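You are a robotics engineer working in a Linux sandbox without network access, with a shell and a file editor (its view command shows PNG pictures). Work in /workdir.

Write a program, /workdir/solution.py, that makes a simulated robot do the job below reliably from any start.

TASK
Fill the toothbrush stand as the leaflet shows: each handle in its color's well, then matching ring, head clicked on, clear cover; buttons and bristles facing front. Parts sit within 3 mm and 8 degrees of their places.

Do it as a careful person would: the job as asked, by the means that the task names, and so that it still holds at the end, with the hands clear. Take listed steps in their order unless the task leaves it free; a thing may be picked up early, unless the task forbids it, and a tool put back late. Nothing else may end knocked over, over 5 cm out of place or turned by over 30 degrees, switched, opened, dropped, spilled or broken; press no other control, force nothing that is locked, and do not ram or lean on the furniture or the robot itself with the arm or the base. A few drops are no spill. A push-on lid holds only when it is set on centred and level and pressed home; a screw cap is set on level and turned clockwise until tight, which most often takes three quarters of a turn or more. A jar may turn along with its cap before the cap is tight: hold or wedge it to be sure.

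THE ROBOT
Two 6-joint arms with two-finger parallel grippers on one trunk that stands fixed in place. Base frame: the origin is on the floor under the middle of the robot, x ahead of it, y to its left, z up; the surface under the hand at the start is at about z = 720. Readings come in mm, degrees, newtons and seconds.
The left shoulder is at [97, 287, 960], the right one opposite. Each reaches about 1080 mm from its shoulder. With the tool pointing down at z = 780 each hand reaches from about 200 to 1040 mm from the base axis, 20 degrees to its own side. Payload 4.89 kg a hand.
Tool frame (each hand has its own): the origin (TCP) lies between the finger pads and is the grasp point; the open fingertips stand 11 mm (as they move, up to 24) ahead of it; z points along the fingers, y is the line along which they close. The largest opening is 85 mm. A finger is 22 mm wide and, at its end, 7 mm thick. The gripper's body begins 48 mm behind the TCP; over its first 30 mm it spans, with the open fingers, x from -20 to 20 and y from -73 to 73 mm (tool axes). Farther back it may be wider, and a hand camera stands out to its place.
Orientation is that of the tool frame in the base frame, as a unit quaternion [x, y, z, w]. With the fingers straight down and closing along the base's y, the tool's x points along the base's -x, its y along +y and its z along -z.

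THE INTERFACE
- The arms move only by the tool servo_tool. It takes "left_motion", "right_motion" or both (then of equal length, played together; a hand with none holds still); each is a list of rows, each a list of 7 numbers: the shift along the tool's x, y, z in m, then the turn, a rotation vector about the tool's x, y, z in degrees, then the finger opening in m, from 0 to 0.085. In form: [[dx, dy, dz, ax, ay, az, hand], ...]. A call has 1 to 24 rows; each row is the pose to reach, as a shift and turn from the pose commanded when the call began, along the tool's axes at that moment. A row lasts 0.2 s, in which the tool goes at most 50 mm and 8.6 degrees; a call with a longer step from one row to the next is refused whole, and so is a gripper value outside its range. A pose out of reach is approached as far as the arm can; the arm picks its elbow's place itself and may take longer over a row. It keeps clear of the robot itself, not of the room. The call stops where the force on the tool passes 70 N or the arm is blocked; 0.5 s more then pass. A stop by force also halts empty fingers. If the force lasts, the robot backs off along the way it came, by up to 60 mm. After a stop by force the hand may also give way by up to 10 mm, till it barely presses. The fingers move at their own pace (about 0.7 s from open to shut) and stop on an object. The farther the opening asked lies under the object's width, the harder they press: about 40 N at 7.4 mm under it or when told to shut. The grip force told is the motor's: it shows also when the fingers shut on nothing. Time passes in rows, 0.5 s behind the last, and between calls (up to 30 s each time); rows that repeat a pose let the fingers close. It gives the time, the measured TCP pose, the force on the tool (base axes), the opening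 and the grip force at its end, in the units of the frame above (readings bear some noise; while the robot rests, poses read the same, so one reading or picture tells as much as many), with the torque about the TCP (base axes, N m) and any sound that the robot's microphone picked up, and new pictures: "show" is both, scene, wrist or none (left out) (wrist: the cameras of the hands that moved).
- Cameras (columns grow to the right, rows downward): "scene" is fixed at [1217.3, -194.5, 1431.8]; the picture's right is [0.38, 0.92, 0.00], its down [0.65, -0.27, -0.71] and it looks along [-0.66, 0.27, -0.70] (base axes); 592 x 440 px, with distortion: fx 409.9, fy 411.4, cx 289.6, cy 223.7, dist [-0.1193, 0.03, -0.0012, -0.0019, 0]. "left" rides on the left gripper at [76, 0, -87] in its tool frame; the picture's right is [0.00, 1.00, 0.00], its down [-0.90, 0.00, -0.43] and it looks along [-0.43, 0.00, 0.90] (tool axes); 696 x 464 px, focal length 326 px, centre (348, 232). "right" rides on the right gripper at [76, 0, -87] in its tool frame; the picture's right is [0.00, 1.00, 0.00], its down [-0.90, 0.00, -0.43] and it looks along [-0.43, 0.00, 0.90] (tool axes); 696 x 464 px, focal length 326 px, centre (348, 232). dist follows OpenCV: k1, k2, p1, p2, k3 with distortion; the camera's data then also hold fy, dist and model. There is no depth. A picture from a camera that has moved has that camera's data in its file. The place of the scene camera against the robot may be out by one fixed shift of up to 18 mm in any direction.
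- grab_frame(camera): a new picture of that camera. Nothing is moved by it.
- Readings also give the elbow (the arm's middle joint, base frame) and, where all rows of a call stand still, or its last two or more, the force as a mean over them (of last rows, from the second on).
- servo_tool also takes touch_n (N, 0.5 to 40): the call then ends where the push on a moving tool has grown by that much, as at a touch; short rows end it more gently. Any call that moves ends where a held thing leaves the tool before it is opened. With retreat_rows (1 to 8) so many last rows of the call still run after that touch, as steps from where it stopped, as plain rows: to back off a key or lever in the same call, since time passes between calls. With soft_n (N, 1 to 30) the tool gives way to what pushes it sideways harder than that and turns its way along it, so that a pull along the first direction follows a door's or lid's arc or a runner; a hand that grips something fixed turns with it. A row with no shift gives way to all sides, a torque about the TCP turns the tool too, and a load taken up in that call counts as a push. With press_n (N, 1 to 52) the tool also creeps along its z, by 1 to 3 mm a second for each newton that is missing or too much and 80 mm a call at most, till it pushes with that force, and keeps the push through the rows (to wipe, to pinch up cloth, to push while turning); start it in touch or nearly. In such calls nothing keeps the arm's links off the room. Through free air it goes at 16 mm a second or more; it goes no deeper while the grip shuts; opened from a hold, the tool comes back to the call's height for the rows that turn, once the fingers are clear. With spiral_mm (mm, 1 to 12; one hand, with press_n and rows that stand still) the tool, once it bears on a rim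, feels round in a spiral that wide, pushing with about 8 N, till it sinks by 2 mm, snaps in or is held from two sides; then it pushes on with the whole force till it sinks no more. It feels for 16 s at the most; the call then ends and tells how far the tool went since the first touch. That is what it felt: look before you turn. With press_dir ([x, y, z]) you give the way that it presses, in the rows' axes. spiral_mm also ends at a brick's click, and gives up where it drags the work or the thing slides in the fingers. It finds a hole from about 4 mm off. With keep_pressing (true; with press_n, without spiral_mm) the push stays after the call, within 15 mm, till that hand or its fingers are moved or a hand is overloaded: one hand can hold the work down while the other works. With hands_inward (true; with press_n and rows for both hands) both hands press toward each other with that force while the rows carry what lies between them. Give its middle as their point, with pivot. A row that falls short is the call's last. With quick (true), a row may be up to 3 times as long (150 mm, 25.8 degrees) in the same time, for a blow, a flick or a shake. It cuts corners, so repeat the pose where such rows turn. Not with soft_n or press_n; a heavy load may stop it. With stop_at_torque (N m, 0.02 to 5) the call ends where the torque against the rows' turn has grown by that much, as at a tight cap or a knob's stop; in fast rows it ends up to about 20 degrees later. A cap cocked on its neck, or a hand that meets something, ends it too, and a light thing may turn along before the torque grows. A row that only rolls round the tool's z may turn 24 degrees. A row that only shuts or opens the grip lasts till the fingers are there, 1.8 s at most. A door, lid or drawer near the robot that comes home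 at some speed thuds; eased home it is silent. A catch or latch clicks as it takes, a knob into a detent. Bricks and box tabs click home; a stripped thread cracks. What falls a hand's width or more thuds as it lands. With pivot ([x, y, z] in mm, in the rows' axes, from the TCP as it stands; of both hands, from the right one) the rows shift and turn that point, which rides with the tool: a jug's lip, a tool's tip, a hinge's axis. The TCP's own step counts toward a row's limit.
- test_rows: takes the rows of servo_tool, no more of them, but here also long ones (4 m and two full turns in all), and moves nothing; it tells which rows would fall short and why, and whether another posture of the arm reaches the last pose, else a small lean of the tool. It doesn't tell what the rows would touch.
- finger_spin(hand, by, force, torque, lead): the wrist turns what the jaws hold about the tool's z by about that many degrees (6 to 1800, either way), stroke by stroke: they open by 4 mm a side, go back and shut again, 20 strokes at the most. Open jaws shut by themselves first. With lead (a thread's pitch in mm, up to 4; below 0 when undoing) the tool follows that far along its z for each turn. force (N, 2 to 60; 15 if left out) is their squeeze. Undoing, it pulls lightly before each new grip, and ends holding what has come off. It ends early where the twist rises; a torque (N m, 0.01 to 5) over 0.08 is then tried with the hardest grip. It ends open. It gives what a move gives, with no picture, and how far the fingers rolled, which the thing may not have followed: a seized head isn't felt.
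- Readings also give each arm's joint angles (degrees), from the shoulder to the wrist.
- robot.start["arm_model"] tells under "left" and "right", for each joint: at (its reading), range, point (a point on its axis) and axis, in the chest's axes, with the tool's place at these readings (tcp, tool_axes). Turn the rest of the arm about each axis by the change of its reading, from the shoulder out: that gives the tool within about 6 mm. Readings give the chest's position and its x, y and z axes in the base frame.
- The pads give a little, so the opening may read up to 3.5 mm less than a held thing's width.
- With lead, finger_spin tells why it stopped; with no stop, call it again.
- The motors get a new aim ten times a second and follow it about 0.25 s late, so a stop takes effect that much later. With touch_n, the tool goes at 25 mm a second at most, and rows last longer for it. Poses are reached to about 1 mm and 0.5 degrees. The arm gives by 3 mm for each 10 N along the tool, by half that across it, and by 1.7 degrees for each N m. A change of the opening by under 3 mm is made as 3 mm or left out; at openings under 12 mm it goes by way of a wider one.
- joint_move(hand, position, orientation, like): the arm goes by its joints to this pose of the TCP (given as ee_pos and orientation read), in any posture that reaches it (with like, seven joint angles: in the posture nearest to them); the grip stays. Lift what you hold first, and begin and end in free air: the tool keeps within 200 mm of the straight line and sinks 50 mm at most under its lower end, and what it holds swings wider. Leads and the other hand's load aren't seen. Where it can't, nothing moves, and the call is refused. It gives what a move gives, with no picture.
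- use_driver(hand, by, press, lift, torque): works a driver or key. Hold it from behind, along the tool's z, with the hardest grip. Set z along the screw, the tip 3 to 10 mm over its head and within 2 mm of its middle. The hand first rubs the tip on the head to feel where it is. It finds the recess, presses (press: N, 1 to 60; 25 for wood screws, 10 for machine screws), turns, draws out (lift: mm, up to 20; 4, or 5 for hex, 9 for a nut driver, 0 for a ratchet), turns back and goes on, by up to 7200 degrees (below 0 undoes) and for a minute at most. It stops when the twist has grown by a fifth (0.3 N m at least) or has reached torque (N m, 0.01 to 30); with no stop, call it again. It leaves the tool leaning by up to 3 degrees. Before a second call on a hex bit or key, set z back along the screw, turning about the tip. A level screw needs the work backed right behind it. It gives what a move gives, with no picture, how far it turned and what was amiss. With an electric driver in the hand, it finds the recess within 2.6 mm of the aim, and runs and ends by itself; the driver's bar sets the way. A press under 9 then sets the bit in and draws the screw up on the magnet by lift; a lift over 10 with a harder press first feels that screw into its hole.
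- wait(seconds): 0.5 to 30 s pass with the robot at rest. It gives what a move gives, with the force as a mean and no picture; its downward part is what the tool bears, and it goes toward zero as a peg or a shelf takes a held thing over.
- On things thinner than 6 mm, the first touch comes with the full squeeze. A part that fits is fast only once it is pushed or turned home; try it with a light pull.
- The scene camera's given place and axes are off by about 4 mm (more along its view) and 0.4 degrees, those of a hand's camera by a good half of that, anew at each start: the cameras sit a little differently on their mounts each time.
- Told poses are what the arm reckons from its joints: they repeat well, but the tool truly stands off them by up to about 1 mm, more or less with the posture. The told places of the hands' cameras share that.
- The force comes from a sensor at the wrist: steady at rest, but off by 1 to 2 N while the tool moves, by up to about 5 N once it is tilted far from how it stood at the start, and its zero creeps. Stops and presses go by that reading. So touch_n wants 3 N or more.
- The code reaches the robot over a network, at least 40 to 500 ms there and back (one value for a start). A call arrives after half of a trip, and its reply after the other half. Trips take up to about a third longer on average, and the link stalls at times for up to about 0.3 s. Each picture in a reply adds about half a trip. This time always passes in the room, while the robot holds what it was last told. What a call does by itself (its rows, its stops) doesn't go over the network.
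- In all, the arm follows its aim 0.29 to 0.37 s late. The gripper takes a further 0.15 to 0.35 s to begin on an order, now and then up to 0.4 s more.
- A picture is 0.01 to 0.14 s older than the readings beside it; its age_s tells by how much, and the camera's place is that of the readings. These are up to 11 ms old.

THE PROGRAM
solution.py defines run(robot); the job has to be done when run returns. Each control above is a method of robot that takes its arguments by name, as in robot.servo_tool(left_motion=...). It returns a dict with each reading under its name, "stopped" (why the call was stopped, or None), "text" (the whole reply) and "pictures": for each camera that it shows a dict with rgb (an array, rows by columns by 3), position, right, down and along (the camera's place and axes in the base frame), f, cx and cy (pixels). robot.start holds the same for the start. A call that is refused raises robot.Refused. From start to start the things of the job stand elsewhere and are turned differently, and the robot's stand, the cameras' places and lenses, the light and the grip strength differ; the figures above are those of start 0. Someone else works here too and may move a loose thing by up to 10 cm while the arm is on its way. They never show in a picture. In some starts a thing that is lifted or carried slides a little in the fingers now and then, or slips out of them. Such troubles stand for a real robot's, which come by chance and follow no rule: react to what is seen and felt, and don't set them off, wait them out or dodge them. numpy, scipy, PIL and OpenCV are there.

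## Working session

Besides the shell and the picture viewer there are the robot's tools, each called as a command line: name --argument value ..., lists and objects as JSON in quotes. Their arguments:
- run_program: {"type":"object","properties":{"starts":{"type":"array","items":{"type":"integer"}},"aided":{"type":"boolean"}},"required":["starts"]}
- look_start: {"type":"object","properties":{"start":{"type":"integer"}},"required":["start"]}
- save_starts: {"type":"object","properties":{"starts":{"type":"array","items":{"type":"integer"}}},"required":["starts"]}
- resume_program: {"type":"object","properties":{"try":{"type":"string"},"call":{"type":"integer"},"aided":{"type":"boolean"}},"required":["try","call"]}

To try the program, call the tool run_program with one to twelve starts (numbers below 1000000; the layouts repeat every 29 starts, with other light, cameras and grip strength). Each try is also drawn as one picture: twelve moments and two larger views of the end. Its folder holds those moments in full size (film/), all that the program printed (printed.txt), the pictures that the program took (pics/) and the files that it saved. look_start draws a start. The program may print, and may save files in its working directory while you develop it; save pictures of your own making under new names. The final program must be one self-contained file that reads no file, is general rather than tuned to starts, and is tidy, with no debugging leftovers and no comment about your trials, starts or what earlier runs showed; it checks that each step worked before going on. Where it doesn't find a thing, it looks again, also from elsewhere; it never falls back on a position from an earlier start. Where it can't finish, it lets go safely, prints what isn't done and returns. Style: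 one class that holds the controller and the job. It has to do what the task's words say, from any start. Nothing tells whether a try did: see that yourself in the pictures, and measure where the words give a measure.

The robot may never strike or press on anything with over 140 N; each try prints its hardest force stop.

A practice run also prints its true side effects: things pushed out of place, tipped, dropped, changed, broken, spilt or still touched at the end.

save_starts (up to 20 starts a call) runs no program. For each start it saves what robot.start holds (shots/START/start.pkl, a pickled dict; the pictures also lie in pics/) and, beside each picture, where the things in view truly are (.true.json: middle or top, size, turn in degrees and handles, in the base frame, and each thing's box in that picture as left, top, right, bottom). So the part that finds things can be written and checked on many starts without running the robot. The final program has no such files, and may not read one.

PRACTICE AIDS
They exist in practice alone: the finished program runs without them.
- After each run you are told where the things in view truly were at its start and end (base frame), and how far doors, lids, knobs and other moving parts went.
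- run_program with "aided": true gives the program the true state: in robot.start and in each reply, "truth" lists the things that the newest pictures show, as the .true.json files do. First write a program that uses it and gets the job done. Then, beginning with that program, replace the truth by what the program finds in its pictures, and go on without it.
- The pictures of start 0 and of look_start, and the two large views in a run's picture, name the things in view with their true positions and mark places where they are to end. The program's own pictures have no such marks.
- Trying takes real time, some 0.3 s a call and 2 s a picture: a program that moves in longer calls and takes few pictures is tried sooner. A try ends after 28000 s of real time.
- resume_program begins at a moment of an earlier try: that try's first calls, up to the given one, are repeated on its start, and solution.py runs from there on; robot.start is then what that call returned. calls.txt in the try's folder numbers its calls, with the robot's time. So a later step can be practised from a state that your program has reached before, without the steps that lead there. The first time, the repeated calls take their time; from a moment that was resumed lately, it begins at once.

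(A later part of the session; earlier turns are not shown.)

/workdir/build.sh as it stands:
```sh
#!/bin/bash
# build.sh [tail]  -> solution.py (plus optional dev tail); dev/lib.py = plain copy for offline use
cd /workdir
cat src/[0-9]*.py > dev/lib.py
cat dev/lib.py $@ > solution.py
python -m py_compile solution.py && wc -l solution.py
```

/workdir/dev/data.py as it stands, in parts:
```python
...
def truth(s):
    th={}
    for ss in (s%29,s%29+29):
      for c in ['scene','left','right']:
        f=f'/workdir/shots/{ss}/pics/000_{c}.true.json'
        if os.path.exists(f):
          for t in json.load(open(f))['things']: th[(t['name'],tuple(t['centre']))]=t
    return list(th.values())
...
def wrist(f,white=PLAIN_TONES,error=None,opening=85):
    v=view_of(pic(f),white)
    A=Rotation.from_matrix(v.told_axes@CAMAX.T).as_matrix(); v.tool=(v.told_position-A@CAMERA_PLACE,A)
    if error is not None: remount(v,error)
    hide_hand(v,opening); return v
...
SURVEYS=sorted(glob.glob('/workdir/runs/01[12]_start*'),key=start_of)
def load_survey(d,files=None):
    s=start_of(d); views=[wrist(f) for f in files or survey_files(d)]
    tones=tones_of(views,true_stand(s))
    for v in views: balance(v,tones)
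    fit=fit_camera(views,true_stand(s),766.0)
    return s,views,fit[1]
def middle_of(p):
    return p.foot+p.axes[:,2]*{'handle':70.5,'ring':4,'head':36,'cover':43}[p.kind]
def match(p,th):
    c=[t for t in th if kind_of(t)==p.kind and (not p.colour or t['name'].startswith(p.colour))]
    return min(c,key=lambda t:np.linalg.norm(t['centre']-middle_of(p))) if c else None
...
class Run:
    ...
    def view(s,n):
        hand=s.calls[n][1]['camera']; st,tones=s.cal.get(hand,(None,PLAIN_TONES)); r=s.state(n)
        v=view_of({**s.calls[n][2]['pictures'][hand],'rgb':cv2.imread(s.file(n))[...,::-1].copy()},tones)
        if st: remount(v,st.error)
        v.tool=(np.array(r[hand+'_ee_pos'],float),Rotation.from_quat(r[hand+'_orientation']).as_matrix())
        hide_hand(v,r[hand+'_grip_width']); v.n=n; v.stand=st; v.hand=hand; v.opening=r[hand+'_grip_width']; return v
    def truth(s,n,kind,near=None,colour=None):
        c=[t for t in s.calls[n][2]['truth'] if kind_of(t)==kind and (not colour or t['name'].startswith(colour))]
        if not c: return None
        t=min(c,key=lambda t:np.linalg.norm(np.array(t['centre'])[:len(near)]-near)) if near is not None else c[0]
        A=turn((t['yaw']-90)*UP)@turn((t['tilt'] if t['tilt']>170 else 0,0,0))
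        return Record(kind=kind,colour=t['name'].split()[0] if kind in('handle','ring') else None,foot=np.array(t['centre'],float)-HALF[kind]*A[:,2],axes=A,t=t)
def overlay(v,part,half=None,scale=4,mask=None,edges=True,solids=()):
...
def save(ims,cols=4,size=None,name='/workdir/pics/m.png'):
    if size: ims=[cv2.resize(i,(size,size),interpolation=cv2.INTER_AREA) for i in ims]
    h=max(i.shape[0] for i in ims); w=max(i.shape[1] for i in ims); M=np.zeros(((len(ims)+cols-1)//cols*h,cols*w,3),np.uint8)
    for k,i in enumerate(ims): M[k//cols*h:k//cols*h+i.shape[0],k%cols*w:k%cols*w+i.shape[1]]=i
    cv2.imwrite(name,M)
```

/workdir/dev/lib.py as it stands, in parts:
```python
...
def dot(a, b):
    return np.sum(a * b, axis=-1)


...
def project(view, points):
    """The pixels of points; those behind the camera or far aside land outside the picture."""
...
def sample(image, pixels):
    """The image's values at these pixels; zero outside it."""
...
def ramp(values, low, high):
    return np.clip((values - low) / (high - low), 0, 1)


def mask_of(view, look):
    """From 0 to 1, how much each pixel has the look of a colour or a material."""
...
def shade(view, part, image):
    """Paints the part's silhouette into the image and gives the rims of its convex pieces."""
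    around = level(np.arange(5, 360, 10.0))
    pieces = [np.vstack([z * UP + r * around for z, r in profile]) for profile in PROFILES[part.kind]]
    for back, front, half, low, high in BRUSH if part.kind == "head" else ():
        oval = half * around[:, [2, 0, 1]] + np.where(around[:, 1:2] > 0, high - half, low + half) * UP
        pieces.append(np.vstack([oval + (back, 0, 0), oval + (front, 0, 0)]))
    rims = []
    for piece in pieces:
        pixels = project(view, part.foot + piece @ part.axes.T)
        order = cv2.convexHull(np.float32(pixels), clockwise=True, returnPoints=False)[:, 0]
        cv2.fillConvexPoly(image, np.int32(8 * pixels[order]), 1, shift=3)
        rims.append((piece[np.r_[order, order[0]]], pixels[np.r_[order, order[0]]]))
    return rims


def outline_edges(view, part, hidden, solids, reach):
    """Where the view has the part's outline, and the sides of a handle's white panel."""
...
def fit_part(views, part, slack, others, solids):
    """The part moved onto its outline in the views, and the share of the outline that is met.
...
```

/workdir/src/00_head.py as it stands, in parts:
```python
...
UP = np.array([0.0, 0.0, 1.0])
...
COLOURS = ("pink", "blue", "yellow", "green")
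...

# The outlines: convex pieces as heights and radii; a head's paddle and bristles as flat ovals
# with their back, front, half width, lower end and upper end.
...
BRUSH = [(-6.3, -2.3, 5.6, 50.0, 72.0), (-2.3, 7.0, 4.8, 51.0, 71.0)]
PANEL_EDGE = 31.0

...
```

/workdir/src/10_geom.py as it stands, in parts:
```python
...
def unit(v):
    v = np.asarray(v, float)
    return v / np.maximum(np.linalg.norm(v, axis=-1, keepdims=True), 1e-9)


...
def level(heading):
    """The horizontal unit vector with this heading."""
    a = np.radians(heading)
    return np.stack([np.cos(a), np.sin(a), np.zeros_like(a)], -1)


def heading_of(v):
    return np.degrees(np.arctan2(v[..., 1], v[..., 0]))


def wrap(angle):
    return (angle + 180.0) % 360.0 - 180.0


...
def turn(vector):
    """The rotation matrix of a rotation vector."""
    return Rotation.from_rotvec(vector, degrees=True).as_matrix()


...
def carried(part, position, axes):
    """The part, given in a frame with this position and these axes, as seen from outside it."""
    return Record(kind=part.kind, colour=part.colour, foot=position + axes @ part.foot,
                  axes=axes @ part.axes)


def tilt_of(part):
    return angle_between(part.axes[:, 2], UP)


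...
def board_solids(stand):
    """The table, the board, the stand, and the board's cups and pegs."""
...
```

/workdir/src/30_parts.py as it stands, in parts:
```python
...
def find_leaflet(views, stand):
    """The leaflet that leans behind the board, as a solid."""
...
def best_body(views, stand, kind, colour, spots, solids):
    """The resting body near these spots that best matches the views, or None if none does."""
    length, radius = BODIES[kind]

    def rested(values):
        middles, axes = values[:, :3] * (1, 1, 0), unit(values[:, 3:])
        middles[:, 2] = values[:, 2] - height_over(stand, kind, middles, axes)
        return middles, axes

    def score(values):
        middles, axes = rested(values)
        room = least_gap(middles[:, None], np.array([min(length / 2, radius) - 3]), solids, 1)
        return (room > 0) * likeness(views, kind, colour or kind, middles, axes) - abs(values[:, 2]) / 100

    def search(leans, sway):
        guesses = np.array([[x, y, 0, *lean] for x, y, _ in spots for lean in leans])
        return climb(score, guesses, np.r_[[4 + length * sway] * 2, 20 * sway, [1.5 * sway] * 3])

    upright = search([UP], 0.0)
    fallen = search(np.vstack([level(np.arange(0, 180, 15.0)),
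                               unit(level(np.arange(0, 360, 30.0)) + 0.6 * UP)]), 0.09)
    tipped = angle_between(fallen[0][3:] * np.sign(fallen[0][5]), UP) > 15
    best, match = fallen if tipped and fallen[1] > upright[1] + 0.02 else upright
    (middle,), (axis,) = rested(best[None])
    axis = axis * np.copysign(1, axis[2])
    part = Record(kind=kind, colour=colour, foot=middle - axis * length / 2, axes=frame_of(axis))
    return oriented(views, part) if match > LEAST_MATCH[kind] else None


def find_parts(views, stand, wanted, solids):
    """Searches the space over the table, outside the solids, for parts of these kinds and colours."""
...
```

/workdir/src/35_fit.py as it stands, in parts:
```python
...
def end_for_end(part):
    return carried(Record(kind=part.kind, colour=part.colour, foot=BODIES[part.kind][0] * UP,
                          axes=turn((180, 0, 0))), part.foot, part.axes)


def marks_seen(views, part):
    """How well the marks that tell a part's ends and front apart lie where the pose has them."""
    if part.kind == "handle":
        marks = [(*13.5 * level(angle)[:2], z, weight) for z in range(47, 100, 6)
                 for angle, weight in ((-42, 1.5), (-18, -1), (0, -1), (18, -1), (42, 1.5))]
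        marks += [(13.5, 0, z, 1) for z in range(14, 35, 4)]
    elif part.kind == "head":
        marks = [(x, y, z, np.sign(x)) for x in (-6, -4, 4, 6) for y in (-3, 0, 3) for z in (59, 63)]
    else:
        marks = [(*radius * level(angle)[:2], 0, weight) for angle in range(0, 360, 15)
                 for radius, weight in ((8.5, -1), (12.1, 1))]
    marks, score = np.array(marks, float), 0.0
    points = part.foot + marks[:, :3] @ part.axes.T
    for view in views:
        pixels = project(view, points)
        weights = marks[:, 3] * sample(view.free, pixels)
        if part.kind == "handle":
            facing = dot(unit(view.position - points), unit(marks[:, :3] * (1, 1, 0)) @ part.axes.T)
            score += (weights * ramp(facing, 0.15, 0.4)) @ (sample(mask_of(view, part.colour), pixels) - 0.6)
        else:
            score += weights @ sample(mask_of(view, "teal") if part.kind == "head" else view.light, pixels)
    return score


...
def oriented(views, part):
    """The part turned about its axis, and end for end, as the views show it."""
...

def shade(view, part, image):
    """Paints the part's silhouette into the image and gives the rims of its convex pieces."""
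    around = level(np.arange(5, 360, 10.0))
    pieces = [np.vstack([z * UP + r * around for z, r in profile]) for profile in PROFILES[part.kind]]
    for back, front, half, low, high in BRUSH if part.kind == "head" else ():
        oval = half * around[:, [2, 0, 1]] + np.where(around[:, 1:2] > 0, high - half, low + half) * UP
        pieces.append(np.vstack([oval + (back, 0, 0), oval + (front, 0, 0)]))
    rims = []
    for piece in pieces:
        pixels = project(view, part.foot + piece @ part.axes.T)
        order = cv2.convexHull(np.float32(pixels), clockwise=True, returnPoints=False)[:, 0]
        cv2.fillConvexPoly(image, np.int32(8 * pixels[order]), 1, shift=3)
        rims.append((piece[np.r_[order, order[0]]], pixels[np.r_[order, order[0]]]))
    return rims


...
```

View /workdir/pics/m.png

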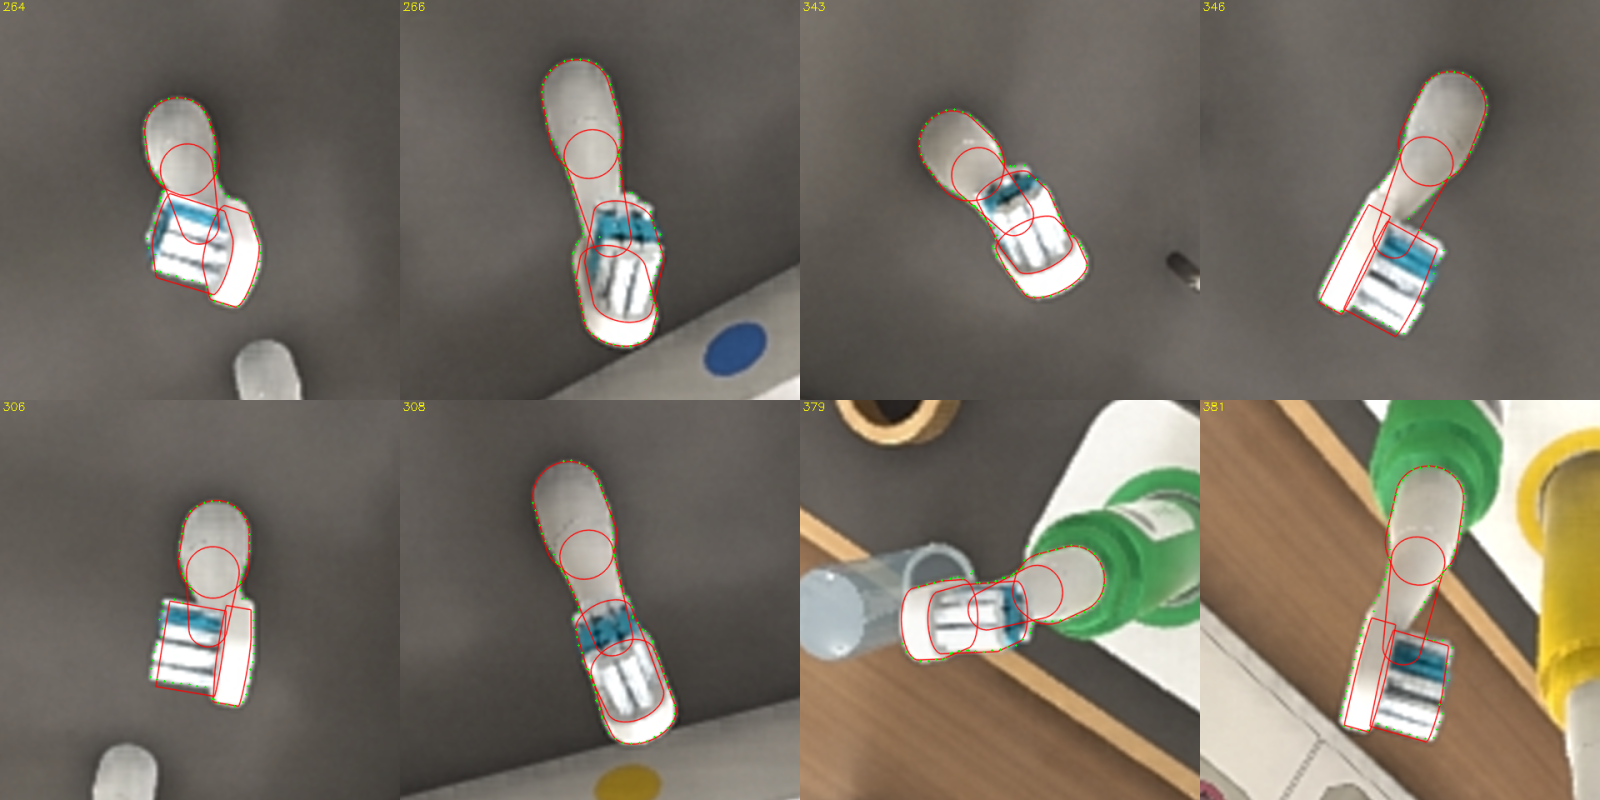

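```bash
cd /workdir; python - <<'E'
p='src/00_head.py'; s=open(p).read()
i=s.index('# The outlines'); j=s.index('PANEL_EDGE')
s=s[:i]+'''# The outlines: convex pieces as circles (height, radius, shift toward the front), and a head's
# paddle and bristles as ovals (back, front, half width, lower end, upper end).
PROFILES = {"handle": [[(0, 13.5, 0), (115, 13.5, 0)]],
            "ring": [[(0, 10.25, 0), (6.3, 10.25, 0), (8, 9.3, 0)]],
            "head": [[(0, 6.85, 0), (18, 6.85, 0), (24, 5.0, 0)], [(24, 5.0, 0), (50, 3.0, -3.3)]],
            "cover": [[(0, 13.25, 0), (84, 13.25, 0), (86, 12.5, 0)]]}
BRUSH = [(-6.3, -2.3, 5.6, 49.0, 72.0), (-2.3, 7.0, 4.8, 51.0, 71.0)]
'''+s[j:]
open(p,'w').write(s)
p='src/35_fit.py'; s=open(p).read()
s=s.replace('''    pieces = [np.vstack([z * UP + r * around for z, r in profile]) for profile in PROFILES[part.kind]]''','''    pieces = [np.vstack([r * around + (x, 0, z) for z, r, x in profile])
              for profile in PROFILES[part.kind]]''')
open(p,'w').write(s)
E
./build.sh; cd dev; cat > t_shape.py <<'E'
from data import *
import lib
r=Run('013'); kind=sys.argv[1]
sets={'head':[((264,266,269),(650,13)),((343,346,349),(770,13)),((306,308,311),(710,12)),((379,381),(773,113)),((339,341),(712,113)),((302,304),(649,113))],
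'cover':[((384,387,391),(838,169)),((415,418),(982,-15)),((423,425,428),(435,213)),((452,454,457),(982,-15)),((411,413),(649,113)),((448,450),(711,113))]}[kind]
D=[]
for ns,near in sets:
    vs=[r.view(n) for n in ns]; p=r.truth(ns[0],kind,near)
    p,sh=fit_part(vs,p,(1,1 if kind=='head' else .1,0.01,0.001),[],[]); D.append((vs,p))
def cost():
    m=[]
    for vs,p in D:
        q,_=fit_part(vs,p,(1,0.01,0.01,0.001),[],[])
        for v in vs:
            e=outline_edges(v,q,np.zeros_like(v.free),[],3); m.append(dot(project(v,q.foot+e.local@q.axes.T)-e.pixels,e.normals))
    m=np.concatenate(m); return np.mean(np.log1p(((m-BL)/0.5)**2)),np.median(m)
BL=-0.15
P=lib.PROFILES; P[kind]=[[list(c) for c in pc] for pc in P[kind]]; lib.BRUSH[:]=[list(b) for b in lib.BRUSH]
if kind=='head':
    a,b=P['head']; b[0]=a[2]
    free=[(a[0],1),(a[1],0),(a[1],1),(a[2],0),(a[2],1),(a[2],2),(b[1],0),(b[1],1),(b[1],2)]+[(B,i) for B in lib.BRUSH for i in range(5)]
else:
    a,=P['cover']; free=[(a[0],0),(a[0],1),(a[1],0),(a[1],1),(a[2],0),(a[2],1)]
best=cost(); print(best)
for step in (1,0.5,0.25):
    for c,i in free:
        for sg in (1,-1):
            while True:
                c[i]+=sg*step; k=cost()
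                if k[0]<best[0]-2e-3: best=k
                else: c[i]-=sg*step; break
    print(step,best,P[kind],lib.BRUSH if kind=='head' else '')
if kind=='cover': save([overlay(v,p,scale=3,edges=None) for vs,p in D[:2] for v in vs[:2]]+[overlay(r.view(n),Record(kind='cover',colour=None,foot=r.truth(n,'cover',c).foot,axes=np.eye(3)),scale=3,edges=False) for n,c in ((402,(649,113)),(439,(710,114)),(464,(773,111)),(450,(711,112)))],4,400)
E
python t_shape.py head; python t_shape.py cover
```

```text
1331 solution.py
(np.float64(0.950344212813221), np.float64(-0.12477321980878514))
1 (np.float64(0.7265821026774144), np.float64(-0.1790466597896614)) [[[0, 6.85, 0], [14, 6.85, 0], [24, 5.0, 0]], [[24, 5.0, 0], [49, 3.0, -3.3]]] [[-6.3, -2.3, 5.6, 46.0, 72.0], [-0.2999999999999998, 8.0, 3.8, 50.0, 71.0]]
0.5 (np.float64(0.6318142814872287), np.float64(-0.0929992631551728)) [[[0, 6.85, 0], [13.0, 6.85, 0], [25.5, 5.0, 0.0]], [[25.5, 5.0, 0.0], [49.0, 3.0, -3.3]]] [[-6.8, -2.8, 5.6, 46.0, 72.0], [-0.2999999999999998, 8.0, 4.3, 50.0, 69.5]]
0.25 (np.float64(0.5944419248288384), np.float64(-0.15570826357312212)) [[[0, 6.6, 0], [13.0, 6.85, 0], [25.5, 5.0, 0.0]], [[25.5, 5.0, 0.0], [49.0, 3.0, -3.3]]] [[-6.8, -2.8, 5.6, 46.0, 72.0], [-0.2999999999999998, 7.75, 4.55, 50.0, 69.5]]
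(np.float64(1.460050496363045), np.float64(0.3552263968329902))
1 (np.float64(1.2803234486544532), np.float64(0.023166928034028835)) [[[0, 13.25, 0], [81, 13.25, 0], [84, 12.5, 0]]] 
0.5 (np.float64(1.2544805349352428), np.float64(0.024856006091860706)) [[[0.5, 13.25, 0], [80.5, 13.25, 0], [84.0, 12.5, 0]]] 
0.25 (np.float64(1.2544805349352428), np.float64(0.024856006091860706)) [[[0.5, 13.25, 0], [80.5, 13.25, 0], [84.0, 12.5, 0]]] 
```

View /workdir/pics/m.png

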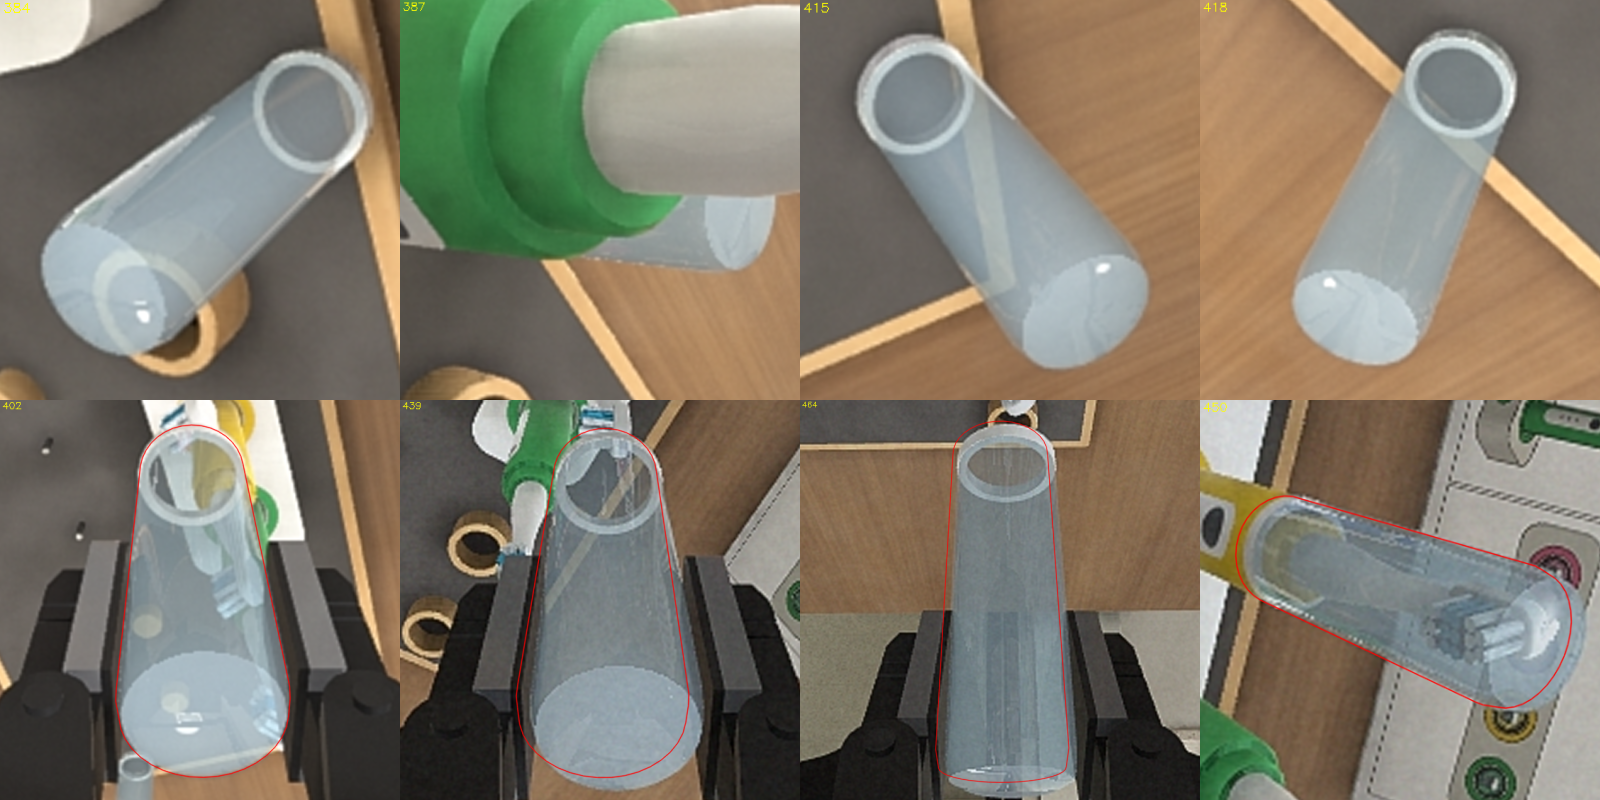

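```bash
cd /workdir; python - <<'E'
p='src/00_head.py'; s=open(p).read()
s=s.replace('[[(0, 6.85, 0), (18, 6.85, 0), (24, 5.0, 0)], [(24, 5.0, 0), (50, 3.0, -3.3)]]','[[(0, 6.7, 0), (13, 6.85, 0), (25.5, 5.0, 0)], [(25.5, 5.0, 0), (49, 3.0, -3.3)]]')
s=s.replace('[[(0, 13.25, 0), (84, 13.25, 0), (86, 12.5, 0)]]','[[(1, 13.25, 0), (82, 13.25, 0), (85, 12.4, 0)]]')
s=s.replace('BRUSH = [(-6.3, -2.3, 5.6, 49.0, 72.0), (-2.3, 7.0, 4.8, 51.0, 71.0)]','BRUSH = [(-6.7, -2.7, 5.6, 46.5, 72.0), (-2.7, 7.7, 4.5, 50.0, 69.5)]')
open(p,'w').write(s)
E
./build.sh; cd dev; cat > t_w.py <<'E'
from data import *
r=Run('013'); ims=[]
for ns,c in [((171,174),'pink'),((176,178),'blue'),((205,207),'yellow'),((235,237),'green')]:
    vs=[r.view(n) for n in ns]; p=r.truth(ns[0],'ring',colour=c)
    ims+=[overlay(v,p,half=32,scale=4,edges=None) for v in vs]
save(ims,8,200)
for ns,near in [((264,266),(650,13)),((343,346),(770,13)),((306,308),(710,12)),((379,381),(773,113)),((339,341),(712,113)),((302,304),(649,113))]:
    vs=[r.view(n) for n in ns]; p=r.truth(ns[0],'head',near); o=[]
    for y in range(0,360,30):
        q,sh=fit_part(vs,carried(Record(kind='head',colour=None,foot=np.zeros(3),axes=turn((y+15)*UP)),p.foot+(0.5,0.5,0),p.axes),(3,0.3,0.1,15),[],[])
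        o.append(f"{wrap(heading_of(q.axes[:,0])-heading_of(p.axes[:,0])):.0f}:{sh:.2f}")
    print(' '.join(o))
E
python t_w.py
```

```text
1331 solution.py
-0:0.95 34:0.53 68:0.53 112:0.53 162:0.61 -176:0.70 -172:0.68 -163:0.70 -128:0.57 -78:0.54 -1:0.98 -1:0.95
3:0.93 4:0.93 61:0.53 113:0.53 172:0.68 -179:0.64 -167:0.59 -164:0.56 -115:0.52 -69:0.52 -2:0.94 -1:0.93
-0:0.92 -0:0.92 89:0.50 115:0.44 168:0.66 169:0.66 -175:0.64 -173:0.65 -108:0.48 -67:0.45 -1:0.90 -0:0.92
-1:0.89 2:0.88 67:0.57 115:0.52 122:0.55 -178:0.63 -169:0.58 -165:0.59 -112:0.48 -65:0.54 -1:0.90 -1:0.89
-0:0.84 5:0.76 82:0.50 108:0.47 162:0.53 -175:0.57 -172:0.60 -162:0.62 -121:0.51 -69:0.49 -1:0.85 -0:0.84
-0:0.78 8:0.65 59:0.50 107:0.38 158:0.48 -178:0.48 -168:0.55 -159:0.55 -94:0.46 -69:0.42 -2:0.71 -1:0.77
```

View /workdir/pics/m.png

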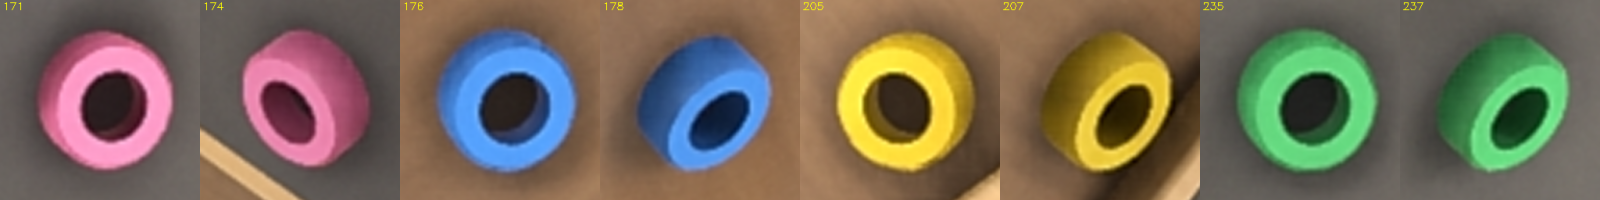

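```bash
cd /workdir; python - <<'E'
p='src/35_fit.py'; s=open(p).read()
i=s.index('def marks_seen'); j=s.index('def shade')
s=s[:i]+'''def turned(part, angle):
    return Record(kind=part.kind, colour=part.colour, foot=part.foot, axes=part.axes @ turn(angle * UP))


def panel_seen(views, handle):
    """How well the handle's white panel lies where this pose has it."""
    marks = np.array([(angle, z, weight) for z in range(47, 100, 6)
                      for angle, weight in ((-42, 1.5), (-18, -1), (0, -1), (18, -1), (42, 1.5))]
                     + [(0, z, 1) for z in range(14, 35, 4)], float)
    outward = level(marks[:, 0]) @ handle.axes.T
    points, score = handle.foot + 13.5 * outward + marks[:, 1:2] * handle.axes[:, 2], 0.0
    for view in views:
        pixels = project(view, points)
        shown = sample(view.free, pixels) * ramp(dot(unit(view.position - points), outward), 0.15, 0.4)
        score += (marks[:, 2] * shown) @ (sample(mask_of(view, handle.colour), pixels) - 0.6)
    return score


def face_rays(view, part, height, radii):
    """The view's colours along rays over the part's cross section at this height."""
    local = radii[:, None] * level(np.arange(0, 360, 10.0))[:, None] + height * UP
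    pixels = project(view, part.foot + local @ part.axes.T)
    return sample(view.rgb, pixels)[sample(view.free, pixels).min(1) > 0.99]


def rim_seen(views, cover):
    """How plainly the bright rim of a cover's open end shows at this pose's foot."""
    rays = np.vstack([face_rays(view, cover, 1.5, np.arange(6, 13.6, 0.5)) for view in views]).mean(-1)
    return np.median(rays[:, 9:].max(1) - np.median(rays[:, :7], axis=1)) if len(rays) else 0.0


def bore_radius(views, ring):
    """The radius of the bore in the ring's upper face: it is wider at the foot than at the top."""
    radii = np.arange(3.6, 8.3, 0.2)
    rays = np.vstack([face_rays(view, ring, 8.0 * (tilt_of(ring) < 90), radii) for view in views])
    slopes = np.linalg.norm(np.diff(rays, axis=1), axis=-1) ** 4 + 1e-6
    return np.mean(slopes @ (radii[1:] - 0.1) / slopes.sum(1)) if len(rays) else 0.0


'''+s[j:]
s+='''

def measured(views, rough, others, solids):
    """The exact pose of a part that lies about so, with its ends and its front told apart, and
    the share of its outline that is met."""
    def fitted(start):
        return fit_part(views, start, (3, 0.3, 0.1, 15) if upright else (3, 3, 8, 15), others, solids)

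    upright = tilt_of(rough) < 10
    ends = [rough] if upright else [rough, end_for_end(rough)]
    if rough.kind == "head":
        rough, _ = max((fitted(turned(end, angle)) for end in ends for angle in range(0, 360, 60)),
                       key=lambda fit: fit[1])
    elif rough.kind == "handle":
        rough = max((turned(end, angle) for end in ends for angle in range(0, 360, 6)),
                    key=lambda handle: panel_seen(views, handle))
    part, share = fitted(rough)
    if part.kind == "ring" and bore_radius(views, part) > 5.95:
        return fitted(end_for_end(part))
    if part.kind == "cover" and rim_seen(views, end_for_end(part)) > rim_seen(views, part) + 10 * upright:
        return fitted(end_for_end(part))
    return part, share
'''
open(p,'w').write(s)
p='src/30_parts.py'; s=open(p).read()
s=s.replace("return oriented(views, part) if match","return part if match")
open(p,'w').write(s)
E
./build.sh; cd dev; cat > t_w.py <<'E'
from data import *
r=Run('013')
for ns,c in [((171,174),'pink'),((176,178),'blue'),((205,207),'yellow'),((235,237),'green')]:
    vs=[r.view(n) for n in ns]; p=r.truth(ns[0],'ring',colour=c); p,sh=fit_part(vs,p,(3,.3,.1,0),[],[])
    print(c,[round(bore_radius([v],p),2) for v in vs])
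for fs,c,pos in [(('026','027'),'yellow',(483,-263,720)),(('031','032'),'pink',(548,-251,720))]:
    vs=[wrist(f'/workdir/runs/010_start3/pics/{f}_right.png') for f in fs]
    p,sh=fit_part(vs,Record(kind='ring',colour=c,foot=np.array(pos,float),axes=np.eye(3)),(3,3,.1,0),[],[])
    print(c,p.foot,sh,[round(bore_radius([v],p),2) for v in vs])
for ns,near in [((384,387),(838,169)),((415,418),(982,-15)),((423,425),(435,213)),((452,454),(982,-15)),((411,413),(649,113)),((448,450),(711,113))]:
    vs=[r.view(n) for n in ns]; t=r.truth(ns[0],'cover',near); p,sh=fit_part(vs,t,(3,.3,.1,0),[],[])
    print(p.foot-t.foot,round(sh,2),rim_seen(vs,p),rim_seen(vs,end_for_end(p)))
for n,c in ((402,(649,113)),(439,(710,114)),(464,(773,111)),(471,(773,111))):
    t=r.truth(n,'cover',c); p,sh=fit_part([r.view(n)],t,(1.5,1.5,1,0),[],[]); print(n,p.foot-t.foot,tilt_of(p),sh)
for d in SURVEYS:
    s,views,st=load_survey(d)
    if s not in (5,10,14,18,20,25): continue
    L=find_leaflet(views,st); parts=find_parts(views,st,[('cover',None)]*4+[('ring',c) for c in COLOURS],board_solids(st)+[L]); o=[]
    for p in parts:
        if p.kind=='cover' and tilt_of(p)>10:
            p,sh=fit_part(views,p,(3,3,8,0),[],[]); t=match(p,truth(s)); o.append(f"[{np.linalg.norm(middle_of(p)-t['centre']):.0f} T{tilt_of(p):.0f}/{t['tilt']} {sh:.2f} rim {rim_seen(views,p):.0f}/{rim_seen(views,end_for_end(p)):.0f}]")
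    print(s,*o)
E
python t_w.py
```

```text
1342 solution.py
pink [np.float64(5.75), np.float64(5.73)]
blue [np.float64(5.79), np.float64(5.73)]
yellow [np.float64(5.76), np.float64(5.72)]
green [np.float64(5.78), np.float64(5.73)]
yellow [ 484.12 -262.07  722.23] 0.8384615384615385 [np.float64(6.21), np.float64(6.18)]
pink [ 548.04 -251.22  722.23] 0.9772727272727273 [np.float64(5.59), np.float64(5.69)]
[ 0.06 -0.13 -0.83] 0.58 26.359535 -0.9586563
[ 0.12  0.09 -1.17] 0.93 80.0708 -2.6876678
[-0.7   1.81  0.93] 0.73 59.748856 0.2602539
[0.9  0.8  1.18] 0.89 80.7103 -1.0584335
[-0.75  0.58 -1.07] 0.88 55.854164 -0.70539856
[-0.23  1.48  0.34] 0.77 17.750164 -5.4093475
402 [ 1.3  -0.71 -1.36] 0.8948688573122248 0.7934782608695652
439 [1.33 1.47 0.71] 1.5066119908558713 0.9019607843137255
464 [3.55 1.45 1.26] 0.9305676758405843 0.8148148148148148
471 [2.15 1.78 1.1 ] 0.5690325738377289 0.8059701492537313Traceback (most recent call last):
  File "/workdir/dev/t_w.py", line 16, in <module>
    s,views,st=load_survey(d)
               ~~~~~~~~~~~^^^
  File "/workdir/dev/data.py", line 34, in load_survey
    fit=fit_camera(views,true_stand(s),766.0)
        ^^^^^^^^^^
NameError: name 'fit_camera' is not defined
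```

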